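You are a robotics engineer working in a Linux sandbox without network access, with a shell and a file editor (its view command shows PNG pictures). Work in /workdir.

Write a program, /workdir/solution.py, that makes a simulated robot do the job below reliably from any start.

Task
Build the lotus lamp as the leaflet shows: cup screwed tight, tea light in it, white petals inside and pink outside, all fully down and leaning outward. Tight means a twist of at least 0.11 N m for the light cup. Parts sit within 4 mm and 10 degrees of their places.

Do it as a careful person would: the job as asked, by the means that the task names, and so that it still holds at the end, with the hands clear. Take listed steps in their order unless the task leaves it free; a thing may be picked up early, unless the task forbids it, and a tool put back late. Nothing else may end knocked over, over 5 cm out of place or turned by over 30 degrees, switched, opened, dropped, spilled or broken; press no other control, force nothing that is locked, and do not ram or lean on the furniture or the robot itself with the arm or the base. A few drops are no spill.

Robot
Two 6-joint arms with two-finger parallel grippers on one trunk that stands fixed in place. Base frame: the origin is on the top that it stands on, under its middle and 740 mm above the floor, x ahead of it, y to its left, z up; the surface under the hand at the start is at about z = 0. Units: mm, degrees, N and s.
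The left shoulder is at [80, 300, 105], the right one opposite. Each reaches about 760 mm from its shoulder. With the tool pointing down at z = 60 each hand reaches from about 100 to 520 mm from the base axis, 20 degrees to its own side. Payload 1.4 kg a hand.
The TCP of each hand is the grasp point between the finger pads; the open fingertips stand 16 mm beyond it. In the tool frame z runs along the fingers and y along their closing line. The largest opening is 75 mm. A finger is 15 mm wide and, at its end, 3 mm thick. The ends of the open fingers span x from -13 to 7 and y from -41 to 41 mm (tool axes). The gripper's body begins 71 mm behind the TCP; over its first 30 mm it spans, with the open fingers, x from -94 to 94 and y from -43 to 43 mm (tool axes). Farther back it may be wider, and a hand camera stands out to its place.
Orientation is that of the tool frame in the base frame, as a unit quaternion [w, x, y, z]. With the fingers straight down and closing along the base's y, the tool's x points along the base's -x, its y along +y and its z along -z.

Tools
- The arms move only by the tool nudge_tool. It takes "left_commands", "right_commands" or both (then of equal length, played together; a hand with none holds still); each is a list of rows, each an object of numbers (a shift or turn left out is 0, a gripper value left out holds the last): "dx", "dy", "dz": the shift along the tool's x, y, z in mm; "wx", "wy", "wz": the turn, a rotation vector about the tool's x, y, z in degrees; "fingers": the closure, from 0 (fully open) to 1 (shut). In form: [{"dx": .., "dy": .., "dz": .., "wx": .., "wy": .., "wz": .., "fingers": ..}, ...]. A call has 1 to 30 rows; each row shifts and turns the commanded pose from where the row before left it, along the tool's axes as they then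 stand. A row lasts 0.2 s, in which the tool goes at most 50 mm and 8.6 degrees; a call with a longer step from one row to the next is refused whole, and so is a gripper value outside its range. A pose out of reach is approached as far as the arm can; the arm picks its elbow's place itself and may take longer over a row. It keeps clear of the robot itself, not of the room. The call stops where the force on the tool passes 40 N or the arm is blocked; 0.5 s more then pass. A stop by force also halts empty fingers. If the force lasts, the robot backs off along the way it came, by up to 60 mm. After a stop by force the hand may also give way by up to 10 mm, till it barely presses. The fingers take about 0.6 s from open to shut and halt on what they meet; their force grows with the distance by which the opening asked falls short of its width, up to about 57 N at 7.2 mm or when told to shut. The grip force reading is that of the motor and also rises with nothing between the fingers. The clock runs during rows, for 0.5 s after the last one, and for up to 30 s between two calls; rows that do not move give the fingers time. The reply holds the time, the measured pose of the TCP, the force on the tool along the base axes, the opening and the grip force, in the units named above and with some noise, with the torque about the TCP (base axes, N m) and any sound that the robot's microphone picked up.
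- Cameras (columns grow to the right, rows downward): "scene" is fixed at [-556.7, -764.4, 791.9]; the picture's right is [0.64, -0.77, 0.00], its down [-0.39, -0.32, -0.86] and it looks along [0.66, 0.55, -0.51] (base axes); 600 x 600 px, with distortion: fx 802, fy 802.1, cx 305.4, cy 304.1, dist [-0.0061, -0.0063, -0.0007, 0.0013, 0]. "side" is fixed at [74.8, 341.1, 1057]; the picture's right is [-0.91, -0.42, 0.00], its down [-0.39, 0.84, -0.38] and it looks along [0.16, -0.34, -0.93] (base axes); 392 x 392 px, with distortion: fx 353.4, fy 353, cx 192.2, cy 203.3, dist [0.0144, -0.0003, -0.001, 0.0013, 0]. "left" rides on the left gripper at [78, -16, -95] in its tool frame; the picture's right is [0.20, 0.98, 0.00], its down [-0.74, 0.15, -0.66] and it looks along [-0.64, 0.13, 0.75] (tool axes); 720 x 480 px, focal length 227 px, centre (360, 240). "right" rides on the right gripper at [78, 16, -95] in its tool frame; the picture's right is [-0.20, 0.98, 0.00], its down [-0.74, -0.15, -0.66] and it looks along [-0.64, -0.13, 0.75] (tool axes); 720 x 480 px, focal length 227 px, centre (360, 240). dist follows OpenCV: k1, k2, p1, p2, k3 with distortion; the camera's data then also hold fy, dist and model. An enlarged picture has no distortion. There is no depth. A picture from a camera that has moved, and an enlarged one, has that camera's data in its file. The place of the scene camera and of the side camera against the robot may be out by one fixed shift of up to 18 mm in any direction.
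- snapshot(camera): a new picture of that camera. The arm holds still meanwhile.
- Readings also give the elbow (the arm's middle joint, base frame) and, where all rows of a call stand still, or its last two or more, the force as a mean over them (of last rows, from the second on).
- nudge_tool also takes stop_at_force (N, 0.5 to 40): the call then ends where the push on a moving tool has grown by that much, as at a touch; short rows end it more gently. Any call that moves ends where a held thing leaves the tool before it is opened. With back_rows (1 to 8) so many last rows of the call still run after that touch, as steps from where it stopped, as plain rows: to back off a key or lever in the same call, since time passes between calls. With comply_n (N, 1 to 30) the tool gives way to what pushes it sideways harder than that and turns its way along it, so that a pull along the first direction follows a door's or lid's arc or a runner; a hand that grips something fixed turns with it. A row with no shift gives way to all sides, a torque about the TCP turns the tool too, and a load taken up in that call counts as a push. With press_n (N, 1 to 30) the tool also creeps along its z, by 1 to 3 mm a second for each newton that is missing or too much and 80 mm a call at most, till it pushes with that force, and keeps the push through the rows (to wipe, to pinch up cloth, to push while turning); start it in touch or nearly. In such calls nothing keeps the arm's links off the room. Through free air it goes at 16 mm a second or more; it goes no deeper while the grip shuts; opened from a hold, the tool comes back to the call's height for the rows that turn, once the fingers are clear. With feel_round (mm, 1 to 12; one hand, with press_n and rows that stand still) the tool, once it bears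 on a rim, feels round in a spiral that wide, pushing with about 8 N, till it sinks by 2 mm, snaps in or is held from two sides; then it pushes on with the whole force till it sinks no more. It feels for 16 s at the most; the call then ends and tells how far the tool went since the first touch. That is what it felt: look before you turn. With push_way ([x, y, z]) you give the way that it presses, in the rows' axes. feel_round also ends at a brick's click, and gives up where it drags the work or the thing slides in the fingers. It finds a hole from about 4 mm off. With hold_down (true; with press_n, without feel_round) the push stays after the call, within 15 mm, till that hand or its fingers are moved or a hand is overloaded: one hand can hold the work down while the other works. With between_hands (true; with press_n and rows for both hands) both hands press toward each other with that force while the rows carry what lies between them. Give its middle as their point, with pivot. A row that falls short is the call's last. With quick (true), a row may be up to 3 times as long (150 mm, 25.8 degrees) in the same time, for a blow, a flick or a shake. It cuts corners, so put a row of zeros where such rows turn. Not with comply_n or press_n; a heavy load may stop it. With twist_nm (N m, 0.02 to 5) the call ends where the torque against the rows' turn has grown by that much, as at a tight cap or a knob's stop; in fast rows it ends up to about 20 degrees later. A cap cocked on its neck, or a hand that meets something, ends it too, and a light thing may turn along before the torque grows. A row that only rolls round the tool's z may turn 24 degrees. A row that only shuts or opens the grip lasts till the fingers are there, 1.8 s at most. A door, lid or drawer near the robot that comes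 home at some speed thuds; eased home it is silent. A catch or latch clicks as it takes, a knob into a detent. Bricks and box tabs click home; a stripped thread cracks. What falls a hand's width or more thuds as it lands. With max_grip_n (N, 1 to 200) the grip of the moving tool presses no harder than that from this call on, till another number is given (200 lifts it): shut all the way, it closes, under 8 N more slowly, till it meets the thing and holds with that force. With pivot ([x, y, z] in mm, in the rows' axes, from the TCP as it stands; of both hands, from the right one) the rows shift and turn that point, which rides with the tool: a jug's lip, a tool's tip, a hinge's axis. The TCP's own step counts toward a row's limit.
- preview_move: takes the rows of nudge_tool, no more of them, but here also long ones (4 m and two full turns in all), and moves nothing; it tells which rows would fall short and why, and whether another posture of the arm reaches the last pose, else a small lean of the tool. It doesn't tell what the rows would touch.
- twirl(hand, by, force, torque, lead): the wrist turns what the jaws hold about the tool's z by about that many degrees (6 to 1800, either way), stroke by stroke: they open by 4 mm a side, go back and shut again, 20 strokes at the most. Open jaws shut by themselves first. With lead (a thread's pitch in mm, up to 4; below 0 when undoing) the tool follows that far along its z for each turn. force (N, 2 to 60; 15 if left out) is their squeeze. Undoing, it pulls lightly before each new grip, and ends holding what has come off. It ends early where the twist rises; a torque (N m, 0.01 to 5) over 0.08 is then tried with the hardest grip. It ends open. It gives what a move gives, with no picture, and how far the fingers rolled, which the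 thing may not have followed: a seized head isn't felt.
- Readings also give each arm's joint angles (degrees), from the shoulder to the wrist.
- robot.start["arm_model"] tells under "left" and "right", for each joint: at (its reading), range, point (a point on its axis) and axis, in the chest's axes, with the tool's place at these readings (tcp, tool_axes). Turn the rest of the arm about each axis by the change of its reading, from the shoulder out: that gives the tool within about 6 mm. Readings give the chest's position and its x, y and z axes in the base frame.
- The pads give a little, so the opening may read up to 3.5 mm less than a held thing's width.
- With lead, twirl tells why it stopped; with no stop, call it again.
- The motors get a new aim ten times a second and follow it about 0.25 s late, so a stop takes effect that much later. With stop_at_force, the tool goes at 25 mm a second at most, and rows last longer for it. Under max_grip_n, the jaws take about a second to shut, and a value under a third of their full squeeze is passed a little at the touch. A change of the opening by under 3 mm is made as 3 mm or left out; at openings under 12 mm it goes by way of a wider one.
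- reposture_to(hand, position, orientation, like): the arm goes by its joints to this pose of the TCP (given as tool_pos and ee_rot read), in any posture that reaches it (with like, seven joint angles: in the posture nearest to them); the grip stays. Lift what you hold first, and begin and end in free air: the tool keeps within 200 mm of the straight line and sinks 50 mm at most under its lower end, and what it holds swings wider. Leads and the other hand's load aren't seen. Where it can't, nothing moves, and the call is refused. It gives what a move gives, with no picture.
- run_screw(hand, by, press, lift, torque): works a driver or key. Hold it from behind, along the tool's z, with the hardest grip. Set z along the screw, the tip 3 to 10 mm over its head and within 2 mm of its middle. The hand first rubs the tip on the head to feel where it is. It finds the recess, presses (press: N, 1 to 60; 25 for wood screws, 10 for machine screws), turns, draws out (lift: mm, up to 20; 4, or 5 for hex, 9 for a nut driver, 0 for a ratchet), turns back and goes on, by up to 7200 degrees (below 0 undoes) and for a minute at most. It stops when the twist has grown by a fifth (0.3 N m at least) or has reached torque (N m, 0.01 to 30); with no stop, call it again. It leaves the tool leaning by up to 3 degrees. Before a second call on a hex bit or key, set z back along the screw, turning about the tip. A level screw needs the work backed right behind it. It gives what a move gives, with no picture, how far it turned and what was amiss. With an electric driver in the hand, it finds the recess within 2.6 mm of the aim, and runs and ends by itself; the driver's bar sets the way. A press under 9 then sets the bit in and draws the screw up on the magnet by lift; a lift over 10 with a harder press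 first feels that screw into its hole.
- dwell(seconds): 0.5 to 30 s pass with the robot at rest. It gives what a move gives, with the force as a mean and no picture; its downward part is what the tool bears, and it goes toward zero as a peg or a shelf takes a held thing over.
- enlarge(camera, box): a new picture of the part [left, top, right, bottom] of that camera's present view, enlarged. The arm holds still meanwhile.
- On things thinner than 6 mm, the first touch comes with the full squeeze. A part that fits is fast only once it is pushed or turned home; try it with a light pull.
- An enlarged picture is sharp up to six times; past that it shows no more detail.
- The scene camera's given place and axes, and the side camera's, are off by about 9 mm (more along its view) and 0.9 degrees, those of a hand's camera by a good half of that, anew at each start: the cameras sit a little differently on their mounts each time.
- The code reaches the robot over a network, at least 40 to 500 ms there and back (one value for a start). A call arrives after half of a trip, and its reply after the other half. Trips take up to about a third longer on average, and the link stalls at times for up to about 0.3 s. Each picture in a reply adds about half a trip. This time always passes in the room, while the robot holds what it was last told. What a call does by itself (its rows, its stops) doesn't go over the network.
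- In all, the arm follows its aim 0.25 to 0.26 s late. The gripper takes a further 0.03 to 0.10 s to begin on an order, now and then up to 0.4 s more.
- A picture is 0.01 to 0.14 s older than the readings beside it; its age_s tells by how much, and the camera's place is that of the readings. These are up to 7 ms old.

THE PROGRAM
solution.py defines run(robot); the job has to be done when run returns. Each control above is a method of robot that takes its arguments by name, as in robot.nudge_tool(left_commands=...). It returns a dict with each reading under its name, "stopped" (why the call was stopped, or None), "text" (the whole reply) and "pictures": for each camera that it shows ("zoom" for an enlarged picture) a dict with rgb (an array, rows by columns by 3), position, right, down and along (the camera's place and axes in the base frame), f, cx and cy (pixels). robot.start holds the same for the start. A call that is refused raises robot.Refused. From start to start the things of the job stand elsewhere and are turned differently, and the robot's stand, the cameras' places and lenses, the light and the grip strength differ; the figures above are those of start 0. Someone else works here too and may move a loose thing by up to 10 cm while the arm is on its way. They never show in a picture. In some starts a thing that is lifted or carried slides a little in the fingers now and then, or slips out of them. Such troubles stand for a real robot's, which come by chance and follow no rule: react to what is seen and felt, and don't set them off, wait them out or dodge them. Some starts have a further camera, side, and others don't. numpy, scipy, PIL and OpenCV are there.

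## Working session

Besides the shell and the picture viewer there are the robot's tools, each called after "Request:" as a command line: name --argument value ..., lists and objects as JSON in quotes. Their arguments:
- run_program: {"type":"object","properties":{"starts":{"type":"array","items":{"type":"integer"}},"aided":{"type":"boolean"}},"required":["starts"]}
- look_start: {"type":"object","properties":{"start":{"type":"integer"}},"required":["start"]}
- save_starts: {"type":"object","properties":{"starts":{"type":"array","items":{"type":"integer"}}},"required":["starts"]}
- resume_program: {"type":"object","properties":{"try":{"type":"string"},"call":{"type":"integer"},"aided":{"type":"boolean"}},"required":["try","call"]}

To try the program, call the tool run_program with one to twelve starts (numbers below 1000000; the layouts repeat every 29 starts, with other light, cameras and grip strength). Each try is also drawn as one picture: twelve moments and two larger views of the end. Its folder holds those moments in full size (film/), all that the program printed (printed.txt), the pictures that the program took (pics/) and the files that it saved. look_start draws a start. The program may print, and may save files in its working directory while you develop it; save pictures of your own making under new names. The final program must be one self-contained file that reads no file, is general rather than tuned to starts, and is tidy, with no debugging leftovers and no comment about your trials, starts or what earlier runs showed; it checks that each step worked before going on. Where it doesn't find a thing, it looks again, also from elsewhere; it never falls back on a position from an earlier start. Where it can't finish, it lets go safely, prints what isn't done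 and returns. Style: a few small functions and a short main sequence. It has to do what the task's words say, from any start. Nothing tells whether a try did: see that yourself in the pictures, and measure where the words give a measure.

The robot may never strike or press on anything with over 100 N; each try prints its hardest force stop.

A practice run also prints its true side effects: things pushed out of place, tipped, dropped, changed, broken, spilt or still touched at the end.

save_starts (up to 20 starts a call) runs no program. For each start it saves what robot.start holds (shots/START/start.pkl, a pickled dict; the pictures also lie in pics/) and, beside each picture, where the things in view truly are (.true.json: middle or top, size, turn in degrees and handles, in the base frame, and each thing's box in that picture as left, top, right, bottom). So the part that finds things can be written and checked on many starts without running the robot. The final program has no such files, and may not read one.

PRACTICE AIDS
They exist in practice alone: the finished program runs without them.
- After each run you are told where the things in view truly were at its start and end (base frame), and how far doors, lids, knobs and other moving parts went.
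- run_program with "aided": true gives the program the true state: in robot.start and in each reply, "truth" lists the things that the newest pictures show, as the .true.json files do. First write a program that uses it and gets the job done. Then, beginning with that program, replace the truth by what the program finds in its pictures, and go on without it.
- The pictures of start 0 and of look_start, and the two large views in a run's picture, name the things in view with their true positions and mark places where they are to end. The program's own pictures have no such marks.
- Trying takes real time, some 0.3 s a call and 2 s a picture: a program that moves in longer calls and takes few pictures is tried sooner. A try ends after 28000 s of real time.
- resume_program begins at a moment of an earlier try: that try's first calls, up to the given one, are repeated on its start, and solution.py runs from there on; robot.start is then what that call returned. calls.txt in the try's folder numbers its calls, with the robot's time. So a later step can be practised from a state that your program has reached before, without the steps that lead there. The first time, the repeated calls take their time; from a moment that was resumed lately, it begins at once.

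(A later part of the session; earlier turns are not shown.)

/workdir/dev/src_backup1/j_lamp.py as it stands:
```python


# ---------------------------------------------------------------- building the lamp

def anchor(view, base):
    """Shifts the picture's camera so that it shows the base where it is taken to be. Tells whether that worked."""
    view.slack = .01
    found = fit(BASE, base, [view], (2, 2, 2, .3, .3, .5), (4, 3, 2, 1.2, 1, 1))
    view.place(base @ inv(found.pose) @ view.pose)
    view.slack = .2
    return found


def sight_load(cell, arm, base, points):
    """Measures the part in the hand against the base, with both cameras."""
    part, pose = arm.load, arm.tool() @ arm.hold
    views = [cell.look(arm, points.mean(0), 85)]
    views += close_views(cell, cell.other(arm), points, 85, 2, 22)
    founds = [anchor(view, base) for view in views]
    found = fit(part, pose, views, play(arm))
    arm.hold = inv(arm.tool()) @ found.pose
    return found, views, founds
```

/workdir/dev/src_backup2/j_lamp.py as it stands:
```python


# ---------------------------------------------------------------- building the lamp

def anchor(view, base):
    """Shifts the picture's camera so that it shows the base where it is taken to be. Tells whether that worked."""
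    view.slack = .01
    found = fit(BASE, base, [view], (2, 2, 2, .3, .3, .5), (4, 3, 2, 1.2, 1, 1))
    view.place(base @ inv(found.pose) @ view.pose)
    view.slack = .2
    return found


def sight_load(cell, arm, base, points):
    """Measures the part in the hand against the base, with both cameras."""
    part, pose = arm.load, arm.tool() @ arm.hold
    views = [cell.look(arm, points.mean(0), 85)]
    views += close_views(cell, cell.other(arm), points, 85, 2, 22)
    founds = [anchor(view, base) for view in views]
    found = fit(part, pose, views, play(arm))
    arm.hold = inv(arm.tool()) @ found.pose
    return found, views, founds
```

```bash
cd /workdir; cat src/g_survey.py src/h_grips.py src/i_hands.py
```

```text
# ---------------------------------------------------------------- surveying the table

def sharpness(eyes, points, seen):
    """For each eye and point: what a picture tells of the point's place, as an inverse covariance."""
    rays = points - eyes[:, None]
    across = np.eye(3) - unit(rays)[..., :, None] * unit(rays)[..., None, :]
    return across * (seen / (.3 + norm(rays) / 500))[..., None, None] ** 2


def overviews(cell, arm, told, places, count=7):
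    """Wide pictures that add most to what is `told` of the places on the arm's side of the table."""
    cell.park(cell.other(arm))
    cell.open_to(arm, 15)
    targets = grid((150, 320, 500), cell.middle + np.arange(-400, 401, 160), [0])
    q = np.vstack([cell.viewpoints(arm, target, 260, 400, 45, 600)[0][:30] for target in targets if target[1] * arm.side > -100])
    centres, radii = arm.balls(q)
    clear = (centres[:, :93, 2].min(1) > 170) & (abs(centres[:, :93, 1] - cell.middle).max(1) < 600)
    q, centres = q[clear], centres[clear]
    cameras = arm.camera(q)
    rays, eyes = apply(inv(cameras), places), cameras[:, :3, 3]
    seen = ((abs(rays[..., :2]) < rays[..., 2:] * [1.5, 1]).all(-1) & in_sight(eyes, places, centres[:, 1::2], radii[1::2] + 5)
            & in_sight(eyes, places, *[balls[90:] for balls in cell.other(arm).body()]))
    gains, chosen = sharpness(eyes, places, seen * unit(eyes[:, None] - places)[..., 2]), []
    for _ in range(count):
        best = (np.linalg.slogdet(told + gains)[1] @ (places[:, 1] * arm.side > -100)).argmax()
        told += gains[best]
        chosen.append(q[best])
        gains[best] = 0
    for q in short_order(arm.q, chosen):
        cell.travel(arm, q)
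        view = cell.look(arm)
        view.slack = 1.
        yield view


class Evidence:
    """For each little cube of the space over the table: the share of the pictures that show each colour there."""
    STEP, SHAPE = 4., (175, 311, 26)
    KINDS = dict(LOOKS, gold={YELLOW: 1, WOOD: 1}, table={TABLE: 1}, foreign={OTHER: 1, GREEN: 1})

    def __init__(self, views, middle):
        self.views, self.origin = views, np.array([24, middle - 620, 1])
        places = self.origin + self.STEP * grid(*map(range, self.SHAPE[:2]), [0])
        values = np.array([[looks.get(kind, 0) for kind in range(HIDDEN)] for looks in self.KINDS.values()])
        shares = np.zeros((len(values), len(places), self.SHAPE[2]), np.float32)
        for layer in range(self.SHAPE[2]):
            points, votes = places + (0, 0, self.STEP * layer), np.zeros((HIDDEN + 1, len(places)))
            for view in views:
                votes[view.colours(points), np.arange(len(points))] += np.minimum(view.scale(points), 1) ** 2
            shares[..., layer] = values @ votes[:HIDDEN] / (votes[:HIDDEN].sum(0) + .1)
        self.shares = dict(zip(self.KINDS, shares.reshape(-1, *self.SHAPE)))
        self.places = places.reshape(*self.SHAPE[:2], 3)[..., :2]
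        self.solid = self.shares['table'] < .01

    def cubes(self, points):
        return tuple(np.clip(np.rint((points - self.origin) / self.STEP).astype(int), 0, np.array(self.SHAPE) - 1).T)

    def footprint(self, points):
        """The places on the table under these points, with a margin."""
        marks = np.zeros(self.SHAPE[:2], bool)
        marks[self.cubes(points)[:2]] = True
        return ndimage.binary_fill_holes(ndimage.maximum_filter(marks, 5))

    def explain(self, points):
        """Clears the colours at, over and under the points of a thing that is known."""
        marks = np.zeros(self.SHAPE, bool)
        marks[self.cubes(points)] = True
        marks = ndimage.maximum_filter(marks, (3, 3, 11))
        for kind in ('white', 'pink', 'gold', 'table'):
            self.shares[kind][marks] = 0

    def best(self, part, near):
        """How well the part can explain the colours near that point (at most 1), and at which pose."""
        fields = [(self.shares[colour] - self.shares['table'], self.shares[colour]) for colour, _, _ in part.probes]
        middle = shift(*-part.probes[0][1].mean(0))

        def sample(field, points):
            return ndimage.map_coordinates(field, np.moveaxis((points - self.origin) / self.STEP, -1, 0), order=1, mode='nearest')

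        def score(poses):
            inside, outside = [np.concatenate([sample(field[k], apply(poses @ middle, probe[1 + k]))
                                               for field, probe in zip(fields, part.probes)], -1) for k in (0, 1)]
            lowest = apply(poses @ middle, part.balls)[..., 2].min(-1)
            likely = np.minimum(.03 * lowest, 0) - .004 * np.maximum(lowest - 8, 0) + .06 * poses[..., 2, 2]
            return inside.mean(-1) - 1.3 * outside.mean(-1) + likely

        seeds = near + RNG.normal(size=(4000, 3)) * [9, 9, 9]
        poses = shift(*seeds.T) @ turn('z', RNG.uniform(0, 360, len(seeds))) @ turn('x', RNG.uniform(0, 360, len(seeds)))
        scores = score(poses)
        for step, keep in zip(np.geomspace(6, 1, 30), np.geomspace(120, 6, 30).astype(int)):
            poses = poses[np.argsort(-scores)[:keep]]
            tries = poses[:, None] @ motion(RNG.normal(size=(keep, 16, 6)) * step * [1, 1, 1, 2, 2, 3] * RNG.random((keep, 16, 1)))
            tries[:, 0] = poses
            scores = score(tries)
            poses, scores = tries[np.arange(keep), scores.argmax(1)], scores.max(1)
        return scores.max(), Thing(part, poses[scores.argmax()] @ middle)

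    def find(self, parts, allowed):
        """The likeliest things in the allowed places, one at most for each of these parts, which are of one colour."""
        found, untried = [], allowed.copy()
        like = self.shares[parts[0].probes[0][0]]
        for _ in range(len(parts) + 3):
            blobs = ndimage.uniform_filter(like - self.shares['table'], (6, 6, 3)) - .8 * ndimage.uniform_filter(like, (25, 25, 3))
            blobs = np.where(untried[..., None], blobs[..., :19] - .01 * np.arange(19), -1)
            spot = self.origin + self.STEP * np.array(np.unravel_index(blobs.argmax(), blobs.shape))
            untried &= norm(self.places - spot[:2]) > 15
            score, thing = max((self.best(part, spot) for part in dict.fromkeys(parts)), key=lambda item: item[0])
            if score > .3:
                fitted = best_fit(thing.part, thing.part.guesses(thing.pose), self.views, (8, 6, 4, 3, 2, 2))
                self.explain(np.vstack([thing.skin(), apply(fitted.pose, thing.part.skin)]))
                found.append((score + fitted.share, Thing(thing.part, fitted.pose)))
        ranked = [thing for score, thing in sorted(found, key=lambda item: -item[0]) if score > .85]
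        return [thing for part in dict.fromkeys(parts) for thing in [t for t in ranked if t.part is part][:parts.count(part)]]

    def racks(self):
        wood, racks = (self.shares['wood'] - self.shares['table'])[..., 6], []
        for _ in range(3):
            blobs = ndimage.uniform_filter(wood, 47, mode='constant', cval=-1)
            if blobs.max() > .6:
                place = self.places.reshape(-1, 2)[blobs.argmax()]
                guesses = [(shift(*place) @ turn('z', yaw), (9, 9, 1, .2, .2, 9)) for yaw in range(0, 180, 30)]
                found = best_fit(RACK, guesses, self.views, (16, 12, 8, 5, 3, 2))
                wood = np.where(norm(self.places - place) < 130, -1, wood)
                racks += [Thing(RACK, upright(found.pose))] if found.share > .5 else []
        return racks

    def foot(self, known):
        """Along the table: where the cards at the back begin, as the table is not seen any farther."""
        covered = ndimage.minimum_filter1d(self.solid[..., 0] & ~known, 7, axis=0, origin=-3) & (self.places[..., 0] > 470)
        foot = np.where(covered, self.places[..., 0], 760).min(0)
        return ndimage.minimum_filter(ndimage.grey_closing(foot, 45), 9) - 2

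    def clutter(self, known):
        """Points on the low things that are none of the known ones."""
        far = ~ndimage.maximum_filter(known, 11)[..., None]
        solid = (self.solid & (far | (self.shares['foreign'] > .6)))[..., 1:8]
        solid &= ndimage.uniform_filter(solid.astype(np.float32), 3) > .3
        solid &= ~ndimage.binary_erosion(np.pad(solid, ((0, 0), (0, 0), (1, 0)), constant_values=True))[..., 1:]
        return self.origin + self.STEP * (np.argwhere(solid) + (0, 0, 1))


def read_table(views, lamp, middle, wanted):
    """The wanted parts that these pictures show, and points on all else. `lamp` holds points on the lamp."""
    evidence = Evidence(views, middle)
    racks = evidence.racks()
    on_racks, on_lamp = evidence.footprint(np.vstack([Cell.MAST[:1]] + [rack.skin() for rack in racks])), evidence.footprint(lamp)
    evidence.explain(np.vstack([lamp, Cell.MAST[Cell.MAST[:, 2] < 100]]))
    x, y = np.moveaxis(evidence.places, -1, 0)
    large = ndimage.grey_opening(evidence.solid[..., 1] & ~on_racks & ~on_lamp, 20, mode='nearest')
    on_mounts = (x < 105) & (abs(abs(y) - 300) < 110)
    allowed = ~ndimage.maximum_filter(large, 5) & ~on_mounts & (abs(y - middle) < 575)
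    things = []
    for colour, places in (('pink', allowed), ('white', allowed), ('gold', allowed & ~on_racks & ~on_lamp)):
        parts = [part for part in wanted if part.probes[0][0] == colour]
        things += evidence.find(parts, places) if parts else []
    known = on_racks | on_lamp | evidence.footprint(np.vstack([lamp] + [thing.skin() for thing in things]))
    foot = evidence.foot(known)
    evidence.solid[on_lamp | (x > ndimage.minimum_filter(foot, 15) - 32)] = False
    cards = [np.c_[foot + LEAN * z, y[0], np.full(len(foot), z)][::2] for z in range(0, 280, 7)]
    return things, np.vstack([evidence.clutter(known)] + cards + [rack.skin() for rack in racks])


# ---------------------------------------------------------------- ways to hold a part

TIP = 16.           # of the fingers, beyond the tool's point
APPROACH = 45.      # the last of the way to a part or a seat is straight
PASS = 3.           # the cost of a hand-over
PLAY = {'wall': (2, .3, 2, .7, 4, .7), 'tab': (2.5, .7, 2.5, 6, 6, 6), 'blade': (2.5, .7, 2.5, 4, 8, 4)}


@dataclass(eq=False)
class Grip:
    name: str
    pose: np.ndarray    # of the tool in the part's frame
    width: float
    opening: float      # to come and go with
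    cost: float


def grips_at(name, frame, width, depths, angles, cost=0.):
    """Grips that close along the frame's y, on its origin, from these directions and so deep."""
    return [Grip(name, frame @ turn('y', angle) @ turn('z', flip) @ shift(.4 * depth - 2, 0, depth - TIP),
                 width, min(width + 12, 75), cost + 12 / (depth + 2))
            for angle in angles for flip in (0, 180) for depth in depths]


@functools.cache
def grips_of(part):
    """A petal is held by its edges only: on something as thin as its faces the squeeze jumps and cracks it."""
    if not isinstance(part, Petal):
        width, height = (45.6, 22.) if part is CUP else (38., 19.)
        leans = (0, 12, 24, 36, 60, 90, 120, 150)
        return [grip for around in range(0, 180, 15) for lean in {*leans, *[-lean for lean in leans], 180}
                for grip in grips_at('wall', turn('z', around) @ shift(z=height), width, [6.], [180 + lean], min(abs(lean), 36) / 12)]
    around = np.arange(0, 360, 10.)
    grips = grips_at('tab', shift(z=12) @ turn('z', 90), 18., (2., 4., 7.), around)
    for along, roll, depth in ((5, 0, 4.), (19, 0, 4.), (14, -13, 3.), (14, 13, 3.), (6, -13, 4.), (6, 13, 4.)):
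        grips += grips_at('tab', shift(z=along) @ turn('z', 90 + roll), 18., [depth], around, .5 + abs(roll) / 9)
    corners = part.half(part.STATIONS, [1]).reshape(2, -1, 3).mean(0)
    for i, j in ((3, 3), (2, 3), (3, 2), (2, 4), (4, 2), (1, 4), (4, 1)):
        one, other = corners[i], corners[j] * [-1, 1, 1]
        frame = shift(*(one + other) / 2) @ facing(one - other) @ turn('x', 90)
        grips += grips_at('blade', frame, norm(one - other) + 1.5, (1.5, 4., 9.), around, .5 + abs(i - j) / 3)
    skin = cKDTree(part.skin)

    def roomy(grip):
        centres, radii = gripper_balls(1, [grip.width + 1] + [grip.opening] * 3)
        return (skin.query(apply(grip.pose @ shift(z=[0, -10, -25, -APPROACH]), centres), distance_upper_bound=40)[0] - radii).min() > -.3

    return [grip for grip in grips if roomy(grip)]


@functools.cache
def relays(part):
    """A few firm grips from all sides, for the way between two hand-overs."""
    least = {name: min((grip.cost for grip in grips_of(part) if grip.name == name), default=0) for name in PLAY}
    return [grip for grip in grips_of(part) if grip.cost == least[grip.name]][::3]


def held(arm):
    """The grip as it has turned out."""
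    return replace(arm.grip, pose=inv(arm.hold))


def options(cell, arm, grips, stations, enough):
    """The grips that have enough room at all stations, each with a cost. A station is the part's pose, how far the
    tool is drawn back, and how much wider than the grip the fingers stand (None: as wide as they come with)."""
    poses, widths, openings = [np.array([getattr(grip, key) for grip in grips]) for key in ('pose', 'width', 'opening')]
    solved = [arm.solve(pose @ poses @ shift(z=-back)) for pose, back, _ in stations]
    spare = np.min([spare for _, spare in solved], 0)
    gaps = np.where(spare > 1.5 + np.clip(enough, 0, 1.5), 99., -99.)
    for (q, _), (_, _, wider) in zip(solved, stations):
        left = gaps > enough
        if left.any():
            width = openings if wider is None else widths + wider
            gaps[left] = np.minimum(gaps[left], cell.clearance(arm, q[left], width[left], ahead=True))
    costs = np.interp(gaps, (-3, -1, 0, 1, 3, 8), (20, 8, 4, 2.2, 1, 0)) + 8 / spare.clip(1)
    return {grip: grip.cost + cost for grip, gap, cost in zip(grips, gaps, costs) if gap > enough}


def picks(cell, arm, part, pose):
    stations = [(pose, back, None) for back in (0, 15, APPROACH)] + [(shift(z=up) @ pose, 0, 0) for up in (15, 35)]
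    found = options(cell, arm, grips_of(part), stations, -2.5)
    return [(found[grip], grip) for name in PLAY for grip in sorted((grip for grip in found if grip.name == name), key=found.get)[:25]]


def placings(cell, arm, pose, grips, enough):
    stations = [(pose, back, 7) for back in (0, 12, 25)] + [(shift(z=up) @ pose, 0, 0) for up in (20, APPROACH)]
    return options(cell, arm, grips, stations, enough)


def room_between(giver, given, taken):
    """The gap between two grippers on one part, while one comes and the other goes."""
    (first, first_radii), (second, second_radii) = gripper_balls(giver.side, given.opening), gripper_balls(-giver.side, taken.opening)
    return min((cdist(apply(given.pose @ shift(z=-gone), first), apply(taken.pose @ shift(z=-coming), second))
                - first_radii[:, None] - second_radii).min() for gone, coming in ((0, 0), (25, 0), (0, 25)))


MEETINGS = shift(*RNG.uniform((190, -130, 140), (400, 130, 320), (4000, 3)).T) @ motion(
    np.c_[np.zeros((4000, 3)), Rotation.random(4000, RNG).as_rotvec(degrees=True)])


def meeting(cell, part, giver, given, taker, taken):
    """A pose of the part in free air at which both arms can hold it, or None."""
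    if room_between(giver, given, taken) < 6:
        return None
    poses = MEETINGS @ shift(*-part.centre)
    spares = 22 - poses[:, 2, 3] / 30 + np.minimum(cdist(poses[:, :2, 3], cell.obstacles['lamp'][::40, :2]).min(1), 60) / 6
    for arm, grip, back in ((giver, given, 0), (taker, taken, 0), (giver, given, APPROACH), (taker, taken, APPROACH)):
        spares = np.minimum(spares, arm.solve(poses @ grip.pose @ shift(z=-back))[1])
        poses, spares = poses[spares > 8], spares[spares > 8]
    for pose in poses[np.argsort(-spares)[:10]]:
        q = [arm.solve(pose @ grip.pose @ shift(z=[0, -APPROACH]))[0] for arm, grip in ((giver, given), (taker, taken))]
        (first, first_radii), (second, second_radii) = giver.balls(q[0][0], 40), taker.balls(q[1][0], 40)
        gaps = cdist(first, second) - first_radii[:, None] - second_radii
        if min(gaps[90:].min(), gaps[:, 90:].min(), cell.room_gaps(apply(pose, part.balls)).min()) > 25 and all(
                cell.clearance(arm, angles, 60, ahead=True).min() > 20 for arm, angles in zip((giver, taker), q)):
            return pose
    return None


def cheapest(cell, part, starts, ends):
    """The cheapest chain of grips from a start to an end, with a hand-over between any two, or None.
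    A link is an arm, its grip, and where that is taken. `starts` holds costs and links, `ends` the costs of (arm, grip)."""
    least, order, done = min(ends.values(), default=0), itertools.count(), set()

    def entry(cost, links):
        return cost + ends.get(links[-1][:2], PASS + least), next(order), cost, links

    heap = sorted(entry(cost, [link]) for cost, link in starts)
    for _ in range(12000):
        if not heap or not ends:
            break
        _, _, cost, (*before, (arm, grip, where)) = heapq.heappop(heap)
        if (arm, grip) in done:
            continue
        where = meeting(cell, part, *before[-1][:2], arm, grip) if before else where
        if where is None:
            continue
        links, other = before + [(arm, grip, where)], cell.other(arm)
        if (arm, grip) in ends:
            return links
        done.add((arm, grip))
        for taken in [end for owner, end in ends if owner is other] + relays(part) * (len(links) < 3):
            if taken.name != grip.name or taken.name == 'wall':
                heapq.heappush(heap, entry(cost + PASS + taken.cost, links + [(other, taken, None)]))
    return None


# ---------------------------------------------------------------- measuring, taking and passing parts

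FINGERTIPS, PADS = np.array([0, 0, TIP]), np.array([0, 0, TIP - 5])
GRIP_FORCE = 20.


def plain_behind(eyes, points):
    """For each eye and point: whether the point is seen against the table, not the leaflet or the room."""
    rays = points - eyes[:, None]
    ground = points + rays * (points[:, 2] / np.maximum(-rays[..., 2], 1e-3))[..., None]
    return (ground[..., 0] > -50) & (ground[..., 0] < 550) & (abs(ground[..., 1]) < 700)


def close_views(cell, arm, points, radius, count=2, elevation=30., near=130.):
    """Enlarged pictures that best tell where these points are: so many, if the arm gets to enough places."""
    target, points = points.mean(0), points[::len(points) // 20 + 1]
    q = np.vstack([cell.viewpoints(arm, target, near + least, near + most, elevation)[0] for least, most in ((0, 100), (100, 290))])
    eyes = arm.camera(q)[:, :3, 3]
    seen = (cell.visible(arm, eyes, points) * (.3 + .7 * plain_behind(eyes, points))).mean(1)
    gains, told, views = sharpness(eyes, target[None], seen[:, None])[:, 0], np.eye(3) / 4, []
    for _ in range(min(count + 3, len(q))):
        best = (np.linalg.slogdet(told + gains)[1] - norm((q - arm.q) * LEVERS) / 800).argmax()
        goal, gain, q, gains = q[best], gains[best], np.delete(q, best, 0), np.delete(gains, best, 0)
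        try:
            cell.travel(arm, goal)
        except NoWay:
            continue
        told = told + gain
        views.append(cell.look(arm, target, radius))
        views[-1].slack = 1.2
        if len(views) == count:
            break
    return views


def size(part):
    return norm(part.skin - part.centre).max()


def sure(found):
    return found.share > .55 and found.count > 30


def measure(cell, arm, part, guesses):
    """The part's pose from close looks, and these."""
    views = []
    for more in (18, 45):
        views += close_views(cell, arm, apply(guesses[0][0], part.balls), size(part) + more)
        found = views and best_fit(part, guesses, views)
        if found and sure(found):
            return found.pose, views
        guesses = guesses + [(shift(*RNG.normal(0, 6, 3)) @ pose, doubt) for pose, doubt in guesses * 3]
    raise Trouble('the %s is not where it was' % part.name)


def holds(arm, more=(2, 2, 2, .7, .7, .7)):
    """Poses that the part in the hand may have, each with its covariance: it can shift and swing between the pads."""
    tool = arm.tool()
    lever = apply(tool @ arm.hold, arm.load.centre) - apply(tool, PADS)
    slopes = np.kron(np.eye(2), tool[:3, :3])
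    slopes[:3, 3:] = np.radians(np.cross(tool[:3, :3].T, lever)).T
    doubt = (slopes * np.square(PLAY[arm.grip.name])) @ slopes.T + np.diag(np.square(more))
    return [(tool @ shift(*PADS) @ turn('y', swing) @ shift(*-PADS) @ arm.hold, doubt) for swing in (0, -15, 15)]


def seize(cell, arm, part, pose, grip, views):
    """Goes to the part, looks once more, moves in and shuts the fingers on it."""
    cell.travel(arm, arm.solve(pose @ grip.pose @ shift(z=-APPROACH))[0], grip.opening)
    view = cell.look(arm, apply(pose, part.centre), size(part) + 10)
    if shown(part, pose, [view]) < .45:
        raise Trouble('the %s has been moved' % part.name)
    if plain_behind(view.pose[None, :3, 3], apply(pose, part.balls)).mean() > .7:
        view.slack = .4
        pose = fit(part, pose, views + [view], (3, 3, 3, 2, 2, 2), (4, 3, 2, 1.2, 1)).pose
    cell.slide(arm, pose @ grip.pose @ shift(z=-14), 12)
    if cell.slide(arm, pose @ grip.pose, 4, stop_at_force=25) and apart(arm.tool(), pose @ grip.pose)[0] > 4:
        grip.cost += 3
        raise Trouble('the fingers met something on their way to the %s' % part.name)
    cell.settle(arm, FINGERTIPS, 1.3, 2)
    cell.shut(arm, GRIP_FORCE)
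    if not -6 < arm.width - grip.width < 3:
        grip.cost += 3
        raise Trouble('the fingers missed the %s' % part.name)
    pads = shift(*PADS)
    slid = twist(inv(arm.tool() @ pads) @ pose @ grip.pose @ pads) * [1, 0, 1, 0, 1, 0]
    arm.load, arm.grip, arm.hold = part, grip, pads @ motion(slid) @ inv(grip.pose @ pads)


def let_go(cell, arm, wider=12., back=APPROACH):
    cell.open_to(arm, arm.grip.width + wider)
    cell.withdraw(arm, arm.tool(arm.goal()) @ shift(z=-back))


def hand_over(cell, giver, taken, place):
    """Passes the part to the other arm, unless it lies too far otherwise in the hand than planned. Returns who holds it."""
    part, taker = giver.load, cell.other(giver)
    cell.park(taker)
    cell.travel(giver, giver.solve(place @ inv(giver.hold))[0])
    pose, views = measure(cell, taker, part, holds(giver))
    giver.hold = inv(giver.tool()) @ pose
    if room_between(giver, held(giver), taken) < 2.5 or taker.solve(pose @ taken.pose @ shift(z=[0, -APPROACH]))[1].min() < 1:
        return giver
    seize(cell, taker, part, pose, taken, views)
    let_go(cell, giver)
    return taker
```

```bash
cd /workdir; cat src/j_lamp.py src/k_main.py; cat dev/tr.py; cat dev/t17.py
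```

```text
# ---------------------------------------------------------------- building the lamp

ORDER = (CUP, LIGHT, WHITE, PINK)


class Job:
    """What is known of the job: the base's pose, the parts that lie about, and the seats that are filled."""

    def __init__(self, robot):
        self.cell, self.base = Cell(robot), None
        self.loose, self.filled = [], set()
        self.turned, self.tight = 0., False

    def lamp(self):
        """Points on the lamp, as far as it is built."""
        return apply(self.base, np.vstack([BASE.skin] + [apply(part.seats[k], part.skin) for part, k in self.filled]))

    def note(self, base=None):
        """Enters the lamp as an obstacle anew, at this pose if one is given."""
        self.base = self.base if base is None else base
        self.cell.put('lamp', self.lamp())

    def empty(self, part):
        return [k for k in range(len(part.seats)) if (part, k) not in self.filled]

    def missing(self):
        return [part for part in ORDER for _ in self.empty(part)]


class Endings:
    """The grips with which a part can be let go in an empty seat: their costs, and the seat for each.
    Seats that few grips serve are made cheap, so that they are filled while there is still a choice of parts."""

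    def __init__(self, job, part):
        self.job, self.costs, self.places = job, {}, {}
        yaws = [0] if isinstance(part, Petal) else range(0, 360, 45)
        self.seats = [(k, part.seats[k] @ turn('z', yaw) @ shift(z=part.drop)) for k in job.empty(part) for yaw in yaws]
        self.ease = dict.fromkeys(job.empty(part), 1)
        grips = [grip for grip in grips_of(part) if grip.name != 'tab' and grip.pose[2, 2] < .3]
        found = [way for arm in job.cell.arms for way in self.ways(arm, grips, .5)]
        for _, k, _, _ in found:
            self.ease[k] += 1
        self.enter(found)

    def ways(self, arm, grips, enough):
        return [((arm, grip), k, place, cost) for k, place in self.seats
                for grip, cost in placings(self.job.cell, arm, self.job.base @ place, grips, enough).items()]

    def enter(self, ways):
        for end, k, place, cost in ways:
            cost += 1.5 * np.log(self.ease[k])
            if cost < self.costs.get(end, np.inf):
                self.costs[end], self.places[end] = cost, (k, place)


def level_at(part, pose):
    """How low the fingers may go beside a measured part: they may just touch the table that it lies on."""
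    lowest = apply(pose, part.skin)[:, 2].min()
    return (lowest if -8 < lowest < 4.5 else 0.) - .8


def starts_at(job, thing):
    """Costs and links of all grips that can pick the thing up; it costs more if others lie on it."""
    cell, skin = job.cell, thing.skin()
    others = [other.skin() for other in job.loose if other is not thing]
    covered = sum(((cdist(other[:, :2], skin[:, :2]) < 3) & (other[:, None, 2] > skin[:, 2] + 6)).any() for other in others)
    cell.put(thing, None)
    cell.floor = level_at(thing.part, thing.pose)
    starts = [(cost + 4 * covered, (arm, grip, thing)) for arm in cell.arms for cost, grip in picks(cell, arm, thing.part, thing.pose)]
    cell.floor = 0.
    cell.put(thing, skin)
    return starts


def remeasure(job, arm, thing):
    """Measures a loose thing, and its neighbours as far as they show. Returns the pictures."""
    job.cell.park(job.cell.other(arm))
    thing.pose, views = measure(job.cell, arm, thing.part, thing.part.guesses(thing.pose))
    for other in job.loose:
        if other is not thing and cdist(other.skin(), thing.skin()).min() < 25:
            found = best_fit(other.part, other.part.guesses(other.pose), views)
            if sure(found) and found.count > 80:
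                other.pose = found.pose
                job.cell.put(other, other.skin())
    return views


def fetch(job, part, endings):
    """Picks up the part of this kind that is easiest to bring to a seat. Returns the arm that holds it."""
    cell, measured, views = job.cell, None, []
    starts = {thing: starts_at(job, thing) for thing in job.loose if thing.part is part}
    if not starts:
        raise Trouble('no loose %s is to be seen' % part.name)
    for attempt in range(7):
        links = [(cost - (2 + attempt) * (link[::2] == measured), link) for each in starts.values() for cost, link in each]
        if links:
            arm, grip, thing = (cheapest(cell, part, links, endings.costs) or [min(links, key=lambda item: item[0])[1]])[0]
        else:
            thing = list(starts)[attempt % len(starts)]
            arm, grip = cell.arms[int(thing.pose[1, 3] < 0)], None
        if (arm, thing) == measured and grip:
            seize(cell, arm, part, thing.pose, grip, views)
            job.loose.remove(thing)
            cell.put(thing, None)
            cell.slide(arm, shift(z=35) @ arm.tool(arm.goal()), 12)
            return arm
        measured, views = (arm, thing), remeasure(job, arm, thing)
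        starts[thing] = starts_at(job, thing)
    raise Trouble('no %s can be picked up' % part.name)


def lay_down(job, arm):
    """Puts the part in the hand on a free spot of the table, if it can where both arms reach it."""
    cell, part = job.cell, arm.load
    spots = grid(np.arange(140, 480, 20), np.arange(-460, 461, 20), [20])
    spots = spots[np.argsort(abs(spots[:, 1]) / 8 + abs(spots[:, 0] - 280) / 8 - np.minimum(cell.tree.query(spots)[0], 85))[:25]]
    lying = turn('x', (105, -55)) if isinstance(part, Petal) else [np.eye(4)]
    for attitude in [*lying, *turn('x', 180) @ turn('y', (0, 30, -30)) @ arm.hold]:
        poses = turn('z', np.arange(0, 360, 20)) @ attitude @ shift(*-part.centre)
        poses = shift(*-apply(poses, part.centre).T) @ poses
        lowest = min(apply(poses[0], part.skin)[:, 2].min(), apply(poses[0] @ inv(arm.hold), FINGERTIPS)[2] - 3)
        poses = (shift(spots[:, 0], spots[:, 1], 2 - lowest)[:, None] @ poses).reshape(-1, 4, 4)
        tools = [replace(arm.grip, pose=pose @ inv(arm.hold), cost=k / 150) for k, pose in enumerate(poses)]
        ways = options(cell, arm, tools, [(np.eye(4), 0, None), (np.eye(4), 30, None), (shift(z=40), 0, 0)], 0)
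        if ways:
            tool = min(ways, key=ways.get).pose
            cell.park(cell.other(arm))
            cell.travel(arm, arm.solve(shift(z=40) @ tool)[0])
            cell.slide(arm, tool, 5, stop_at_force=15)
            let_go(cell, arm)
            return
    raise Trouble('there is no room to put the %s down' % part.name)


def anchor(job, views):
    """Finds the base in these pictures, and shifts their cameras so that they agree on its pose."""
    found = []
    for view in views:
        view.slack = .01
        found.append(fit(BASE, job.base, [view], (2.5, 2.5, 2, .3, .3, 1), (5, 3, 2, 1.2, 1, 1)))
    good = [each for each in found if each.share > .5 and each.count > 40]
    if not good:
        raise Trouble('the base is not where it was')
    job.note(upright(job.base @ motion(np.mean([twist(inv(job.base) @ each.pose) for each in good], 0))))
    for view, each in zip(views, found):
        view.slack = .2 if any(each is one for one in good) else 1.5
        view.place(job.base @ inv(each.pose) @ view.pose if view.slack < 1 else view.pose)


def sight_load(job, arm, anew):
    """Measures the part in the hand against the base with both cameras; `anew`, the other one first seeks its places."""
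    cell, part, other = job.cell, arm.load, job.cell.other(arm)
    pose = arm.tool() @ arm.hold
    entering = apply(pose, part.balls[part.balls[:, 2] < 30])
    middle = (apply(pose, part.centre) + apply(job.base, BASE.centre)) / 2
    views = [cell.look(arm, middle, 90)]
    if anew:
        views += close_views(cell, other, entering, 90, 2, 22)
    elif not other.parked():
        views.append(cell.look(other, entering.mean(0), 90))
    anchor(job, views)
    found = best_fit(part, holds(arm), views)
    if found.share < .2:
        raise Trouble('the %s is not seen in the hand' % part.name)
    return found.pose


def seat(job, arm, k, place):
    """Sets the part in the hand into its seat and lets go. Tells False, with the part still held, if that needs another plan."""
    cell, part = job.cell, arm.load

    def lower(height, step=3., aside=(0, 0), **stops):
        return cell.slide(arm, job.base @ place @ shift(*aside, height) @ inv(arm.hold), step, **stops)

    def off(pose):
        return (inv(job.base @ place) @ pose)[:3, 3]

    mouth = part.mouth - part.drop
    cell.park(cell.other(arm))
    cell.travel(arm, arm.solve(job.base @ place @ shift(z=APPROACH) @ inv(arm.hold))[0])
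    for attempt in range(4):
        lower(mouth + 11, 6)
        arm.hold = inv(arm.tool()) @ sight_load(job, arm, True)
        if not placings(cell, arm, job.base @ place, [held(arm)], -3):
            break
        aside = RNG.normal(0, .4 * attempt, 2)
        lower(mouth + 4, 3, aside)
        cell.settle(arm, arm.hold[:3, 3], .6, 3)
        lower(max(mouth - 7, 0), 2, aside, stop_at_force=20)
        believed, seen = off(arm.tool() @ arm.hold), off(sight_load(job, arm, False))
        if max(believed[2], seen[2]) < mouth - 3 and norm(seen[:2]) < 3:
            lower(-1, 3, stop_at_force=20)
            let_go(cell, arm, 7, 25)
            job.filled.add((part, k))
            job.note()
            return True
    cell.withdraw(arm, shift(z=APPROACH - off(arm.tool() @ arm.hold)[2]) @ arm.tool(arm.goal()))
    return False


def fit_part(job, part):
    """Brings one part of this kind from the table to an empty seat."""
    endings = Endings(job, part)
    arm = fetch(job, part, endings)
    for _ in range(6):
        grip = held(arm)
        endings.enter(endings.ways(arm, [grip], -1))
        links = cheapest(job.cell, part, [(0, (arm, grip, arm))], endings.costs)
        if not links:
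            break
        if len(links) > 1:
            arm = hand_over(job.cell, arm, *links[1][1:])
        elif seat(job, arm, *endings.places[arm, grip]):
            return
    raise Trouble('the %s cannot be seated as it is held' % part.name)


def longest_stroke(job):
    """The arm that can turn the cup farthest in one go, with its grips along that way, 5 degrees apart and clockwise."""
    best, place = (None, []), job.base @ CUP.seats[0] @ shift(z=3)
    for arm, lean in itertools.product(job.cell.arms, (0, -12, 12, -20, 20)):
        grip = grips_at('wall', shift(z=22), 45.6, [6.], [180 + lean])[0]
        grips = [replace(grip, pose=place @ turn('z', -yaw) @ grip.pose) for yaw in range(0, 360, 5)]
        free = options(job.cell, arm, grips, [(shift(z=up), 0, None) for up in (0, 35)], 1.5)
        for first in range(len(grips)):
            stroke = list(itertools.takewhile(free.__contains__, grips[first:] + grips[:first]))[:40]
            if len(stroke) > len(best[1]) + abs(lean) / 6:
                best = arm, stroke
    if len(best[1]) < 6:
        raise Trouble('no arm can turn the cup')
    return best


def tighten(job):
    """Screws the cup down stroke by stroke, till it stands against the asked twist twice in a row."""
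    cell = job.cell
    arm, stroke = longest_stroke(job)
    arm.grip, planned = stroke[0], job.base
    cell.park(cell.other(arm))
    cell.travel(arm, arm.solve(shift(z=35) @ stroke[len(stroke) // 2].pose)[0], arm.grip.opening)
    anchor(job, [cell.look(arm, apply(job.base, BASE.centre), 100)])
    poses = job.base @ inv(planned) @ np.array([grip.pose for grip in stroke])
    cell.slide(arm, poses[len(poses) // 2], 6, stop_at_force=20)
    path, at, stands = arm.solve(poses)[0], len(poses) // 2, 0
    for _ in range(30):
        if at:
            cell.follow(arm, path[:at][::-1])
        cell.shut(arm, 28)
        if abs(arm.width - 44) > 3:
            job.filled.discard((CUP, 0))
            raise Trouble('the cup is not on its stud')
        start = arm.tool()
        stopped = cell.follow(arm, np.linspace(path[0], path[5], 13)[1:] if stands else path[1:], twist_nm=.25 if stands else .2)
        advance = apart(start, arm.tool())[1]
        at = int(norm(path - arm.q).argmin())
        job.turned += advance
        stands = (stands + 1 if advance < 8 else 1) if stopped else 0
        cell.open_to(arm, arm.grip.opening)
        if stands == 3:
            job.tight = True
            cell.withdraw(arm, shift(z=35) @ arm.tool(arm.goal()))
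            return
        cell.follow(arm, path[[at]])
    raise Trouble('the cup does not get tight')


# ---------------------------------------------------------------- the job

def inspect(job):
    """Looks the lamp over, and notes which seats are truly filled."""
    cell = job.cell
    arm = cell.arms[int(job.base[1, 3] < 0)]
    cell.park(cell.other(arm))
    job.note(find_base(cell, arm, job.base))
    if job.tight:
        views = close_views(cell, arm, apply(job.base, circle(60, 90)), 135, 3, 48, 170)
        job.filled = {(CUP, 0)} | {(part, k) for part in ORDER[1:] for k, place in enumerate(part.seats)
                                   if shown(part, job.base @ place, views) > .7}
        job.note()


def survey(job):
    """Finds the parts that are still needed, and all that is in the way."""
    cell = job.cell
    cell.middle = job.base[1, 3]
    places = grid(np.arange(90, 601, 50), cell.middle + np.arange(-500, 501, 50), [10])
    told = np.tile(np.eye(3) / 6, (len(places), 1, 1))
    views = [view for arm in cell.arms for view in overviews(cell, arm, told, places)]
    job.note(find_base(cell, cell.arms[1], job.base))
    job.loose, rest = read_table(views, job.lamp(), cell.middle, job.missing())
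    cell.floor, cell.wall = 0., 750.
    cell.put('rest', rest)
    for thing in job.loose:
        cell.put(thing, thing.skin())


def clear_hands(job):
    """Lets go of what is not safely held, puts down what is, and takes both arms out of the way."""
    cell = job.cell
    if all(arm.load for arm in cell.arms):
        let_go(cell, cell.arms[0])
    for arm in sorted(cell.arms, key=lambda arm: bool(arm.load)):
        if arm.pinching and not arm.load:
            cell.open_to(arm, arm.width + 12 if arm.width > 3.5 else 14)
        if cell.clearance(arm, arm.q) < 12:
            cell.withdraw(arm, shift(z=APPROACH) @ arm.tool() if arm.load else arm.tool() @ shift(z=-APPROACH))
        if arm.load:
            lay_down(job, arm)
        cell.park(arm)


def build(job):
    """Goes on from whatever state the job is in, up to the last check."""
    if job.base is None:
        job.note(calibrate(job.cell))
    else:
        job.cell.forget(135. if len(job.filled) > 1 else 100.)
        inspect(job)
    survey(job)
    for part in ORDER:
        while job.empty(part):
            fit_part(job, part)
        if not job.tight:
            tighten(job)
    inspect(job)
    if job.missing():
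        raise Trouble('a %s is not in its seat' % job.missing()[0].name)


def run(robot):
    job = Job(robot)
    for step in [build, clear_hands] * 2:
        try:
            step(job)
        except Trouble as trouble:
            print('Trouble:', trouble)
        else:
            if step is clear_hands and job.tight and not job.missing():
                print('The lamp is built.')
                return
    print('Not done:', ', '.join([part.name for part in job.missing()] + ['tightening the cup'] * (not job.tight)))
# development: step log and checkpoints around the real program
from aid import *
import load as M, traceback
R=None; JOB=[None]
def T(): return R.t
def note(*a): R.say('==',*a); print(f'#{R.n} t{T():.0f}',*a,file=NOTES,flush=True)
def nm(x):
    if isinstance(x,(Arm,Part,Grip)): return x.name
    if isinstance(x,Thing): return f'{x.part.name}@{apply(x.pose,x.part.centre).round().astype(int).tolist()}'
    if isinstance(x,(int,np.integer)): return str(x)
    return ''
def wrap(name,after=None):
    f=getattr(M,name)
    def g(*a,**k):
        note(name,*filter(None,map(nm,a)))
        try: r=f(*a,**k)
        except Trouble as e:
            if not hasattr(e,'told'): e.told=1; note('!!!!',name,e,[f.name+':'+str(f.lineno) for f in traceback.extract_tb(e.__traceback__)[1:] if f.name not in('g','<lambda>')])
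            raise
        if after: after(r,*a)
        return r
    setattr(M,name,g)
def truth(names,near):
    if not R.truth: return ''
    c=[t for t in R.truth if any(n in t['name'] for n in names)]
    if not c: return ''
    t=min(c,key=lambda t:norm(np.array(t['centre'])-near)); return t['centre'],t['yaw'],t['tilt']
def ck(name):
    job=JOB[0]; d={k:v for k,v in job.cell.__dict__.items() if k not in('robot','tree')}
    pickle.dump((d,{k:v for k,v in job.__dict__.items() if k!='cell'},R.n),open(f'ck{R.n:04d}_{name}.pkl','wb'))
def a_survey(r,job): note('  base',twist(job.base)[[0,1,5]].round(),[nm(t) for t in job.loose]); ck('survey')
def a_fit(r,job,part): ck(part.name.split()[0])
def a_seize(r,cell,arm,part,pose,grip,views): note('  width %.1f of %.1f'%(arm.width,grip.width),'slid',twist(inv(grip.pose)@inv(arm.hold)).round(1))
def a_sight(r,job,arm,place,anew):
    S=job.base@place; s=''
    B=[truepose(t)[1] for t in R.truth or [] if t['name']=='lotus base']
    if B:
        G=frame_map(job.base,R.truth); part=arm.load; V=np.vstack([c for _,c in part.solids]); c=(V.max(0)+V.min(0))/2
        c2=[t for t in R.truth if truepose(t)[0] is part]
        if c2:
            t=min(c2,key=lambda t:norm(apply(G,np.array(t['centre'],float))-apply(r,c))); s=('true centre - seen',(apply(inv(S),apply(G,np.array(t['centre'],float)))-apply(inv(S)@r,c)).round(1),'tilt',t['tilt'])
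    note('  seen',twist(inv(S)@r).round(1),'believed',twist(inv(S)@arm.tool()@arm.hold).round(1),*s)
def a_inspect(r,job): note('  filled',sorted((p.name[0],k) for p,k in job.filled))
_shown=M.shown
def shown(part,pose,views):
    r=_shown(part,pose,views); R.say('    shown',part.name,round(r,2)); 
    if len(views)>1 or r<.7: note('  shown',part.name,round(r,2))
    return r
M.shown=shown
_best=M.best_fit
def best_fit(part,guesses,views,*a,**k):
    was=SNAP[0]; SNAP[0]=False; f=_best(part,guesses,views,*a,**k); SNAP[0]=was
    if len(views)<8:
        note('  best_fit',part.name,[v.n for v in views],'share %.2f n %d'%(f.share,f.count),'moved %.1f/%.0f'%(norm(apply(f.pose,part.centre)-apply(guesses[0][0],part.centre)),apart(f.pose,guesses[0][0])[1]))
        if was:
            for v,d in zip(views,f.shifts): snap(v,[(part,shift(*d)@f.pose)],'' if not os.path.exists(f'o{v.n:03d}.jpg') else 'n')
    return f
M.best_fit=best_fit
for n,a in dict(calibrate=None,survey=a_survey,inspect=a_inspect,clear_hands=None,lay_down=None,fit_part=a_fit,remeasure=None,seize=a_seize,hand_over=None,seat=None,sight_load=a_sight,
                tighten=lambda r,job:(note('  turned',round(job.turned)),ck('tight')),build=None).items(): wrap(n,a)
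_init=Job.__init__
def init(s,robot): _init(s,robot); JOB[0]=s
Job.__init__=init
def begin(robot):
    global R,NOTES
    R=Log(robot); NOTES=open('notes.txt','w'); return R
def resume(robot,path):
    R=begin(robot); d,j,n=pickle.load(open(glob.glob(path)[0],'rb')); R.n=n
    cell=Cell.__new__(Cell); cell.__dict__.update(d); cell.robot=R; cell.put('mast',Cell.MAST)
    for a in cell.arms: a.read(robot.start)
    job=Job.__new__(Job); job.__dict__.update(j); job.cell=cell; JOB[0]=job
    return job
# offline: planner and routes on all layouts, vision stubbed
import sys; sys.path.insert(0,'/workdir/dev')
from aid import *
from fake import Fake
import load as M,collections,resource
def world(s):
    L=layout(s); I=np.eye(4)
    base=[truepose(t)[1] for t in L if t['name']=='lotus base'][0]
    things=[Thing(*truepose(t)) for t in L if t['name'] in('lotus petal','light cup','battery tea light')]
    foot=500 if s%29==10 else 545
    Y=base[1,3]+np.arange(-215,216,7.)
    rest=[boxpts(t,I) for t in L if t['name'] in('petal rack','tail feather','plaque jig','empty peacock plaque')]
    rest+=[np.c_[np.full(len(Y),foot+LEAN*z),Y,np.full(len(Y),z)] for z in range(0,280,7)]
    return base,things,np.vstack(rest)
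class V: slack=1; pose=np.eye(4)
Cell.look=lambda *a,**k:V()
Cell.follow=hooks_follow=sys.modules['hooks']._follow
M.best_fit=lambda part,g,views,*a:Fit(g[0][0],1,100,None,None)
M.fit=lambda part,pose,*a,**k:Fit(pose,1,100,None,None)
M.shown=lambda *a:1
M.anchor=lambda *a:None
M.plain_behind0=M.plain_behind
_shut=Cell.shut
W=[44]
def shut(cell,arm,f): arm.pinching=True; cell.rows(arm,[{'fingers':1-(W[0]-1)/75}])
Cell.shut=shut
LOG=[]
_cv=M.close_views
def cv(*a,**k):
    r=_cv(*a,**k)
    if len(r)<2: LOG.append('(v%d)'%len(r))
    return r
M.close_views=cv
_seize=M.seize
def seize(cell,arm,part,pose,grip,views):
    W[0]=grip.width; q=arm.solve(pose@grip.pose)[0]
    LOG.append(f"{arm.name[0].upper()}{grip.name[0]}"); return _seize(cell,arm,part,pose,grip,views)
M.seize=seize
_seat=M.seat
def seat(job,arm,k,place):
    c=M.placings(job.cell,arm,job.base@place,[held(arm)],-3); LOG.append(f'>{k}:{list(c.values())[0]:.0f}'); return _seat(job,arm,k,place)
M.seat=seat
for s in map(int,sys.argv[1:]):
    base,things,rest=world(s); R=Fake(s); job=Job(R); cell=job.cell; t0=time.time()
    for a in cell.arms: cell.park(a)
    job.note(base); cell.middle=base[1,3]; cell.floor,cell.wall=0.,750.; cell.put('rest',rest); job.loose=things
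    for t in things: cell.put(t,t.skin())
    out=[]
    try:
        for part in ORDER:
            while job.empty(part):
                LOG.clear(); M.fit_part(job,part); out.append(''.join(LOG))
            if part is CUP:
                a,st=longest_stroke(job); out.append(f'[{a.name[0]}{5*len(st)-5}]')
    except Trouble as e:
        import traceback
        out+=[''.join(LOG),'!! '+str(e),str([f.name for f in traceback.extract_tb(e.__traceback__)])]
        E=Endings(job,part); G=[g for g in grips_of(part) if g.name!='tab']
        for a in cell.arms: out.append(a.name+str({k:len(placings(cell,a,base@p,G,.5)) for k,p in E.seats}))
        out+=[str((apply(t.pose,part.centre).round().tolist(),collections.Counter(l[0].name[0]+l[1].name[0] for c,l in starts_at(job,t)))) for t in job.loose if t.part is part]
        pickle.dump((base,job.loose,job.filled,[a.__dict__ for a in cell.arms]),open(f'/workdir/dev/ck/fail{s}.pkl','wb'))
    print(s,base[:2,3],*out,f'cpu {time.time()-t0:.0f} sim {R.t:.0f} calls {R.n} rss {resource.getrusage(0).ru_maxrss//1024}',flush=True)
```

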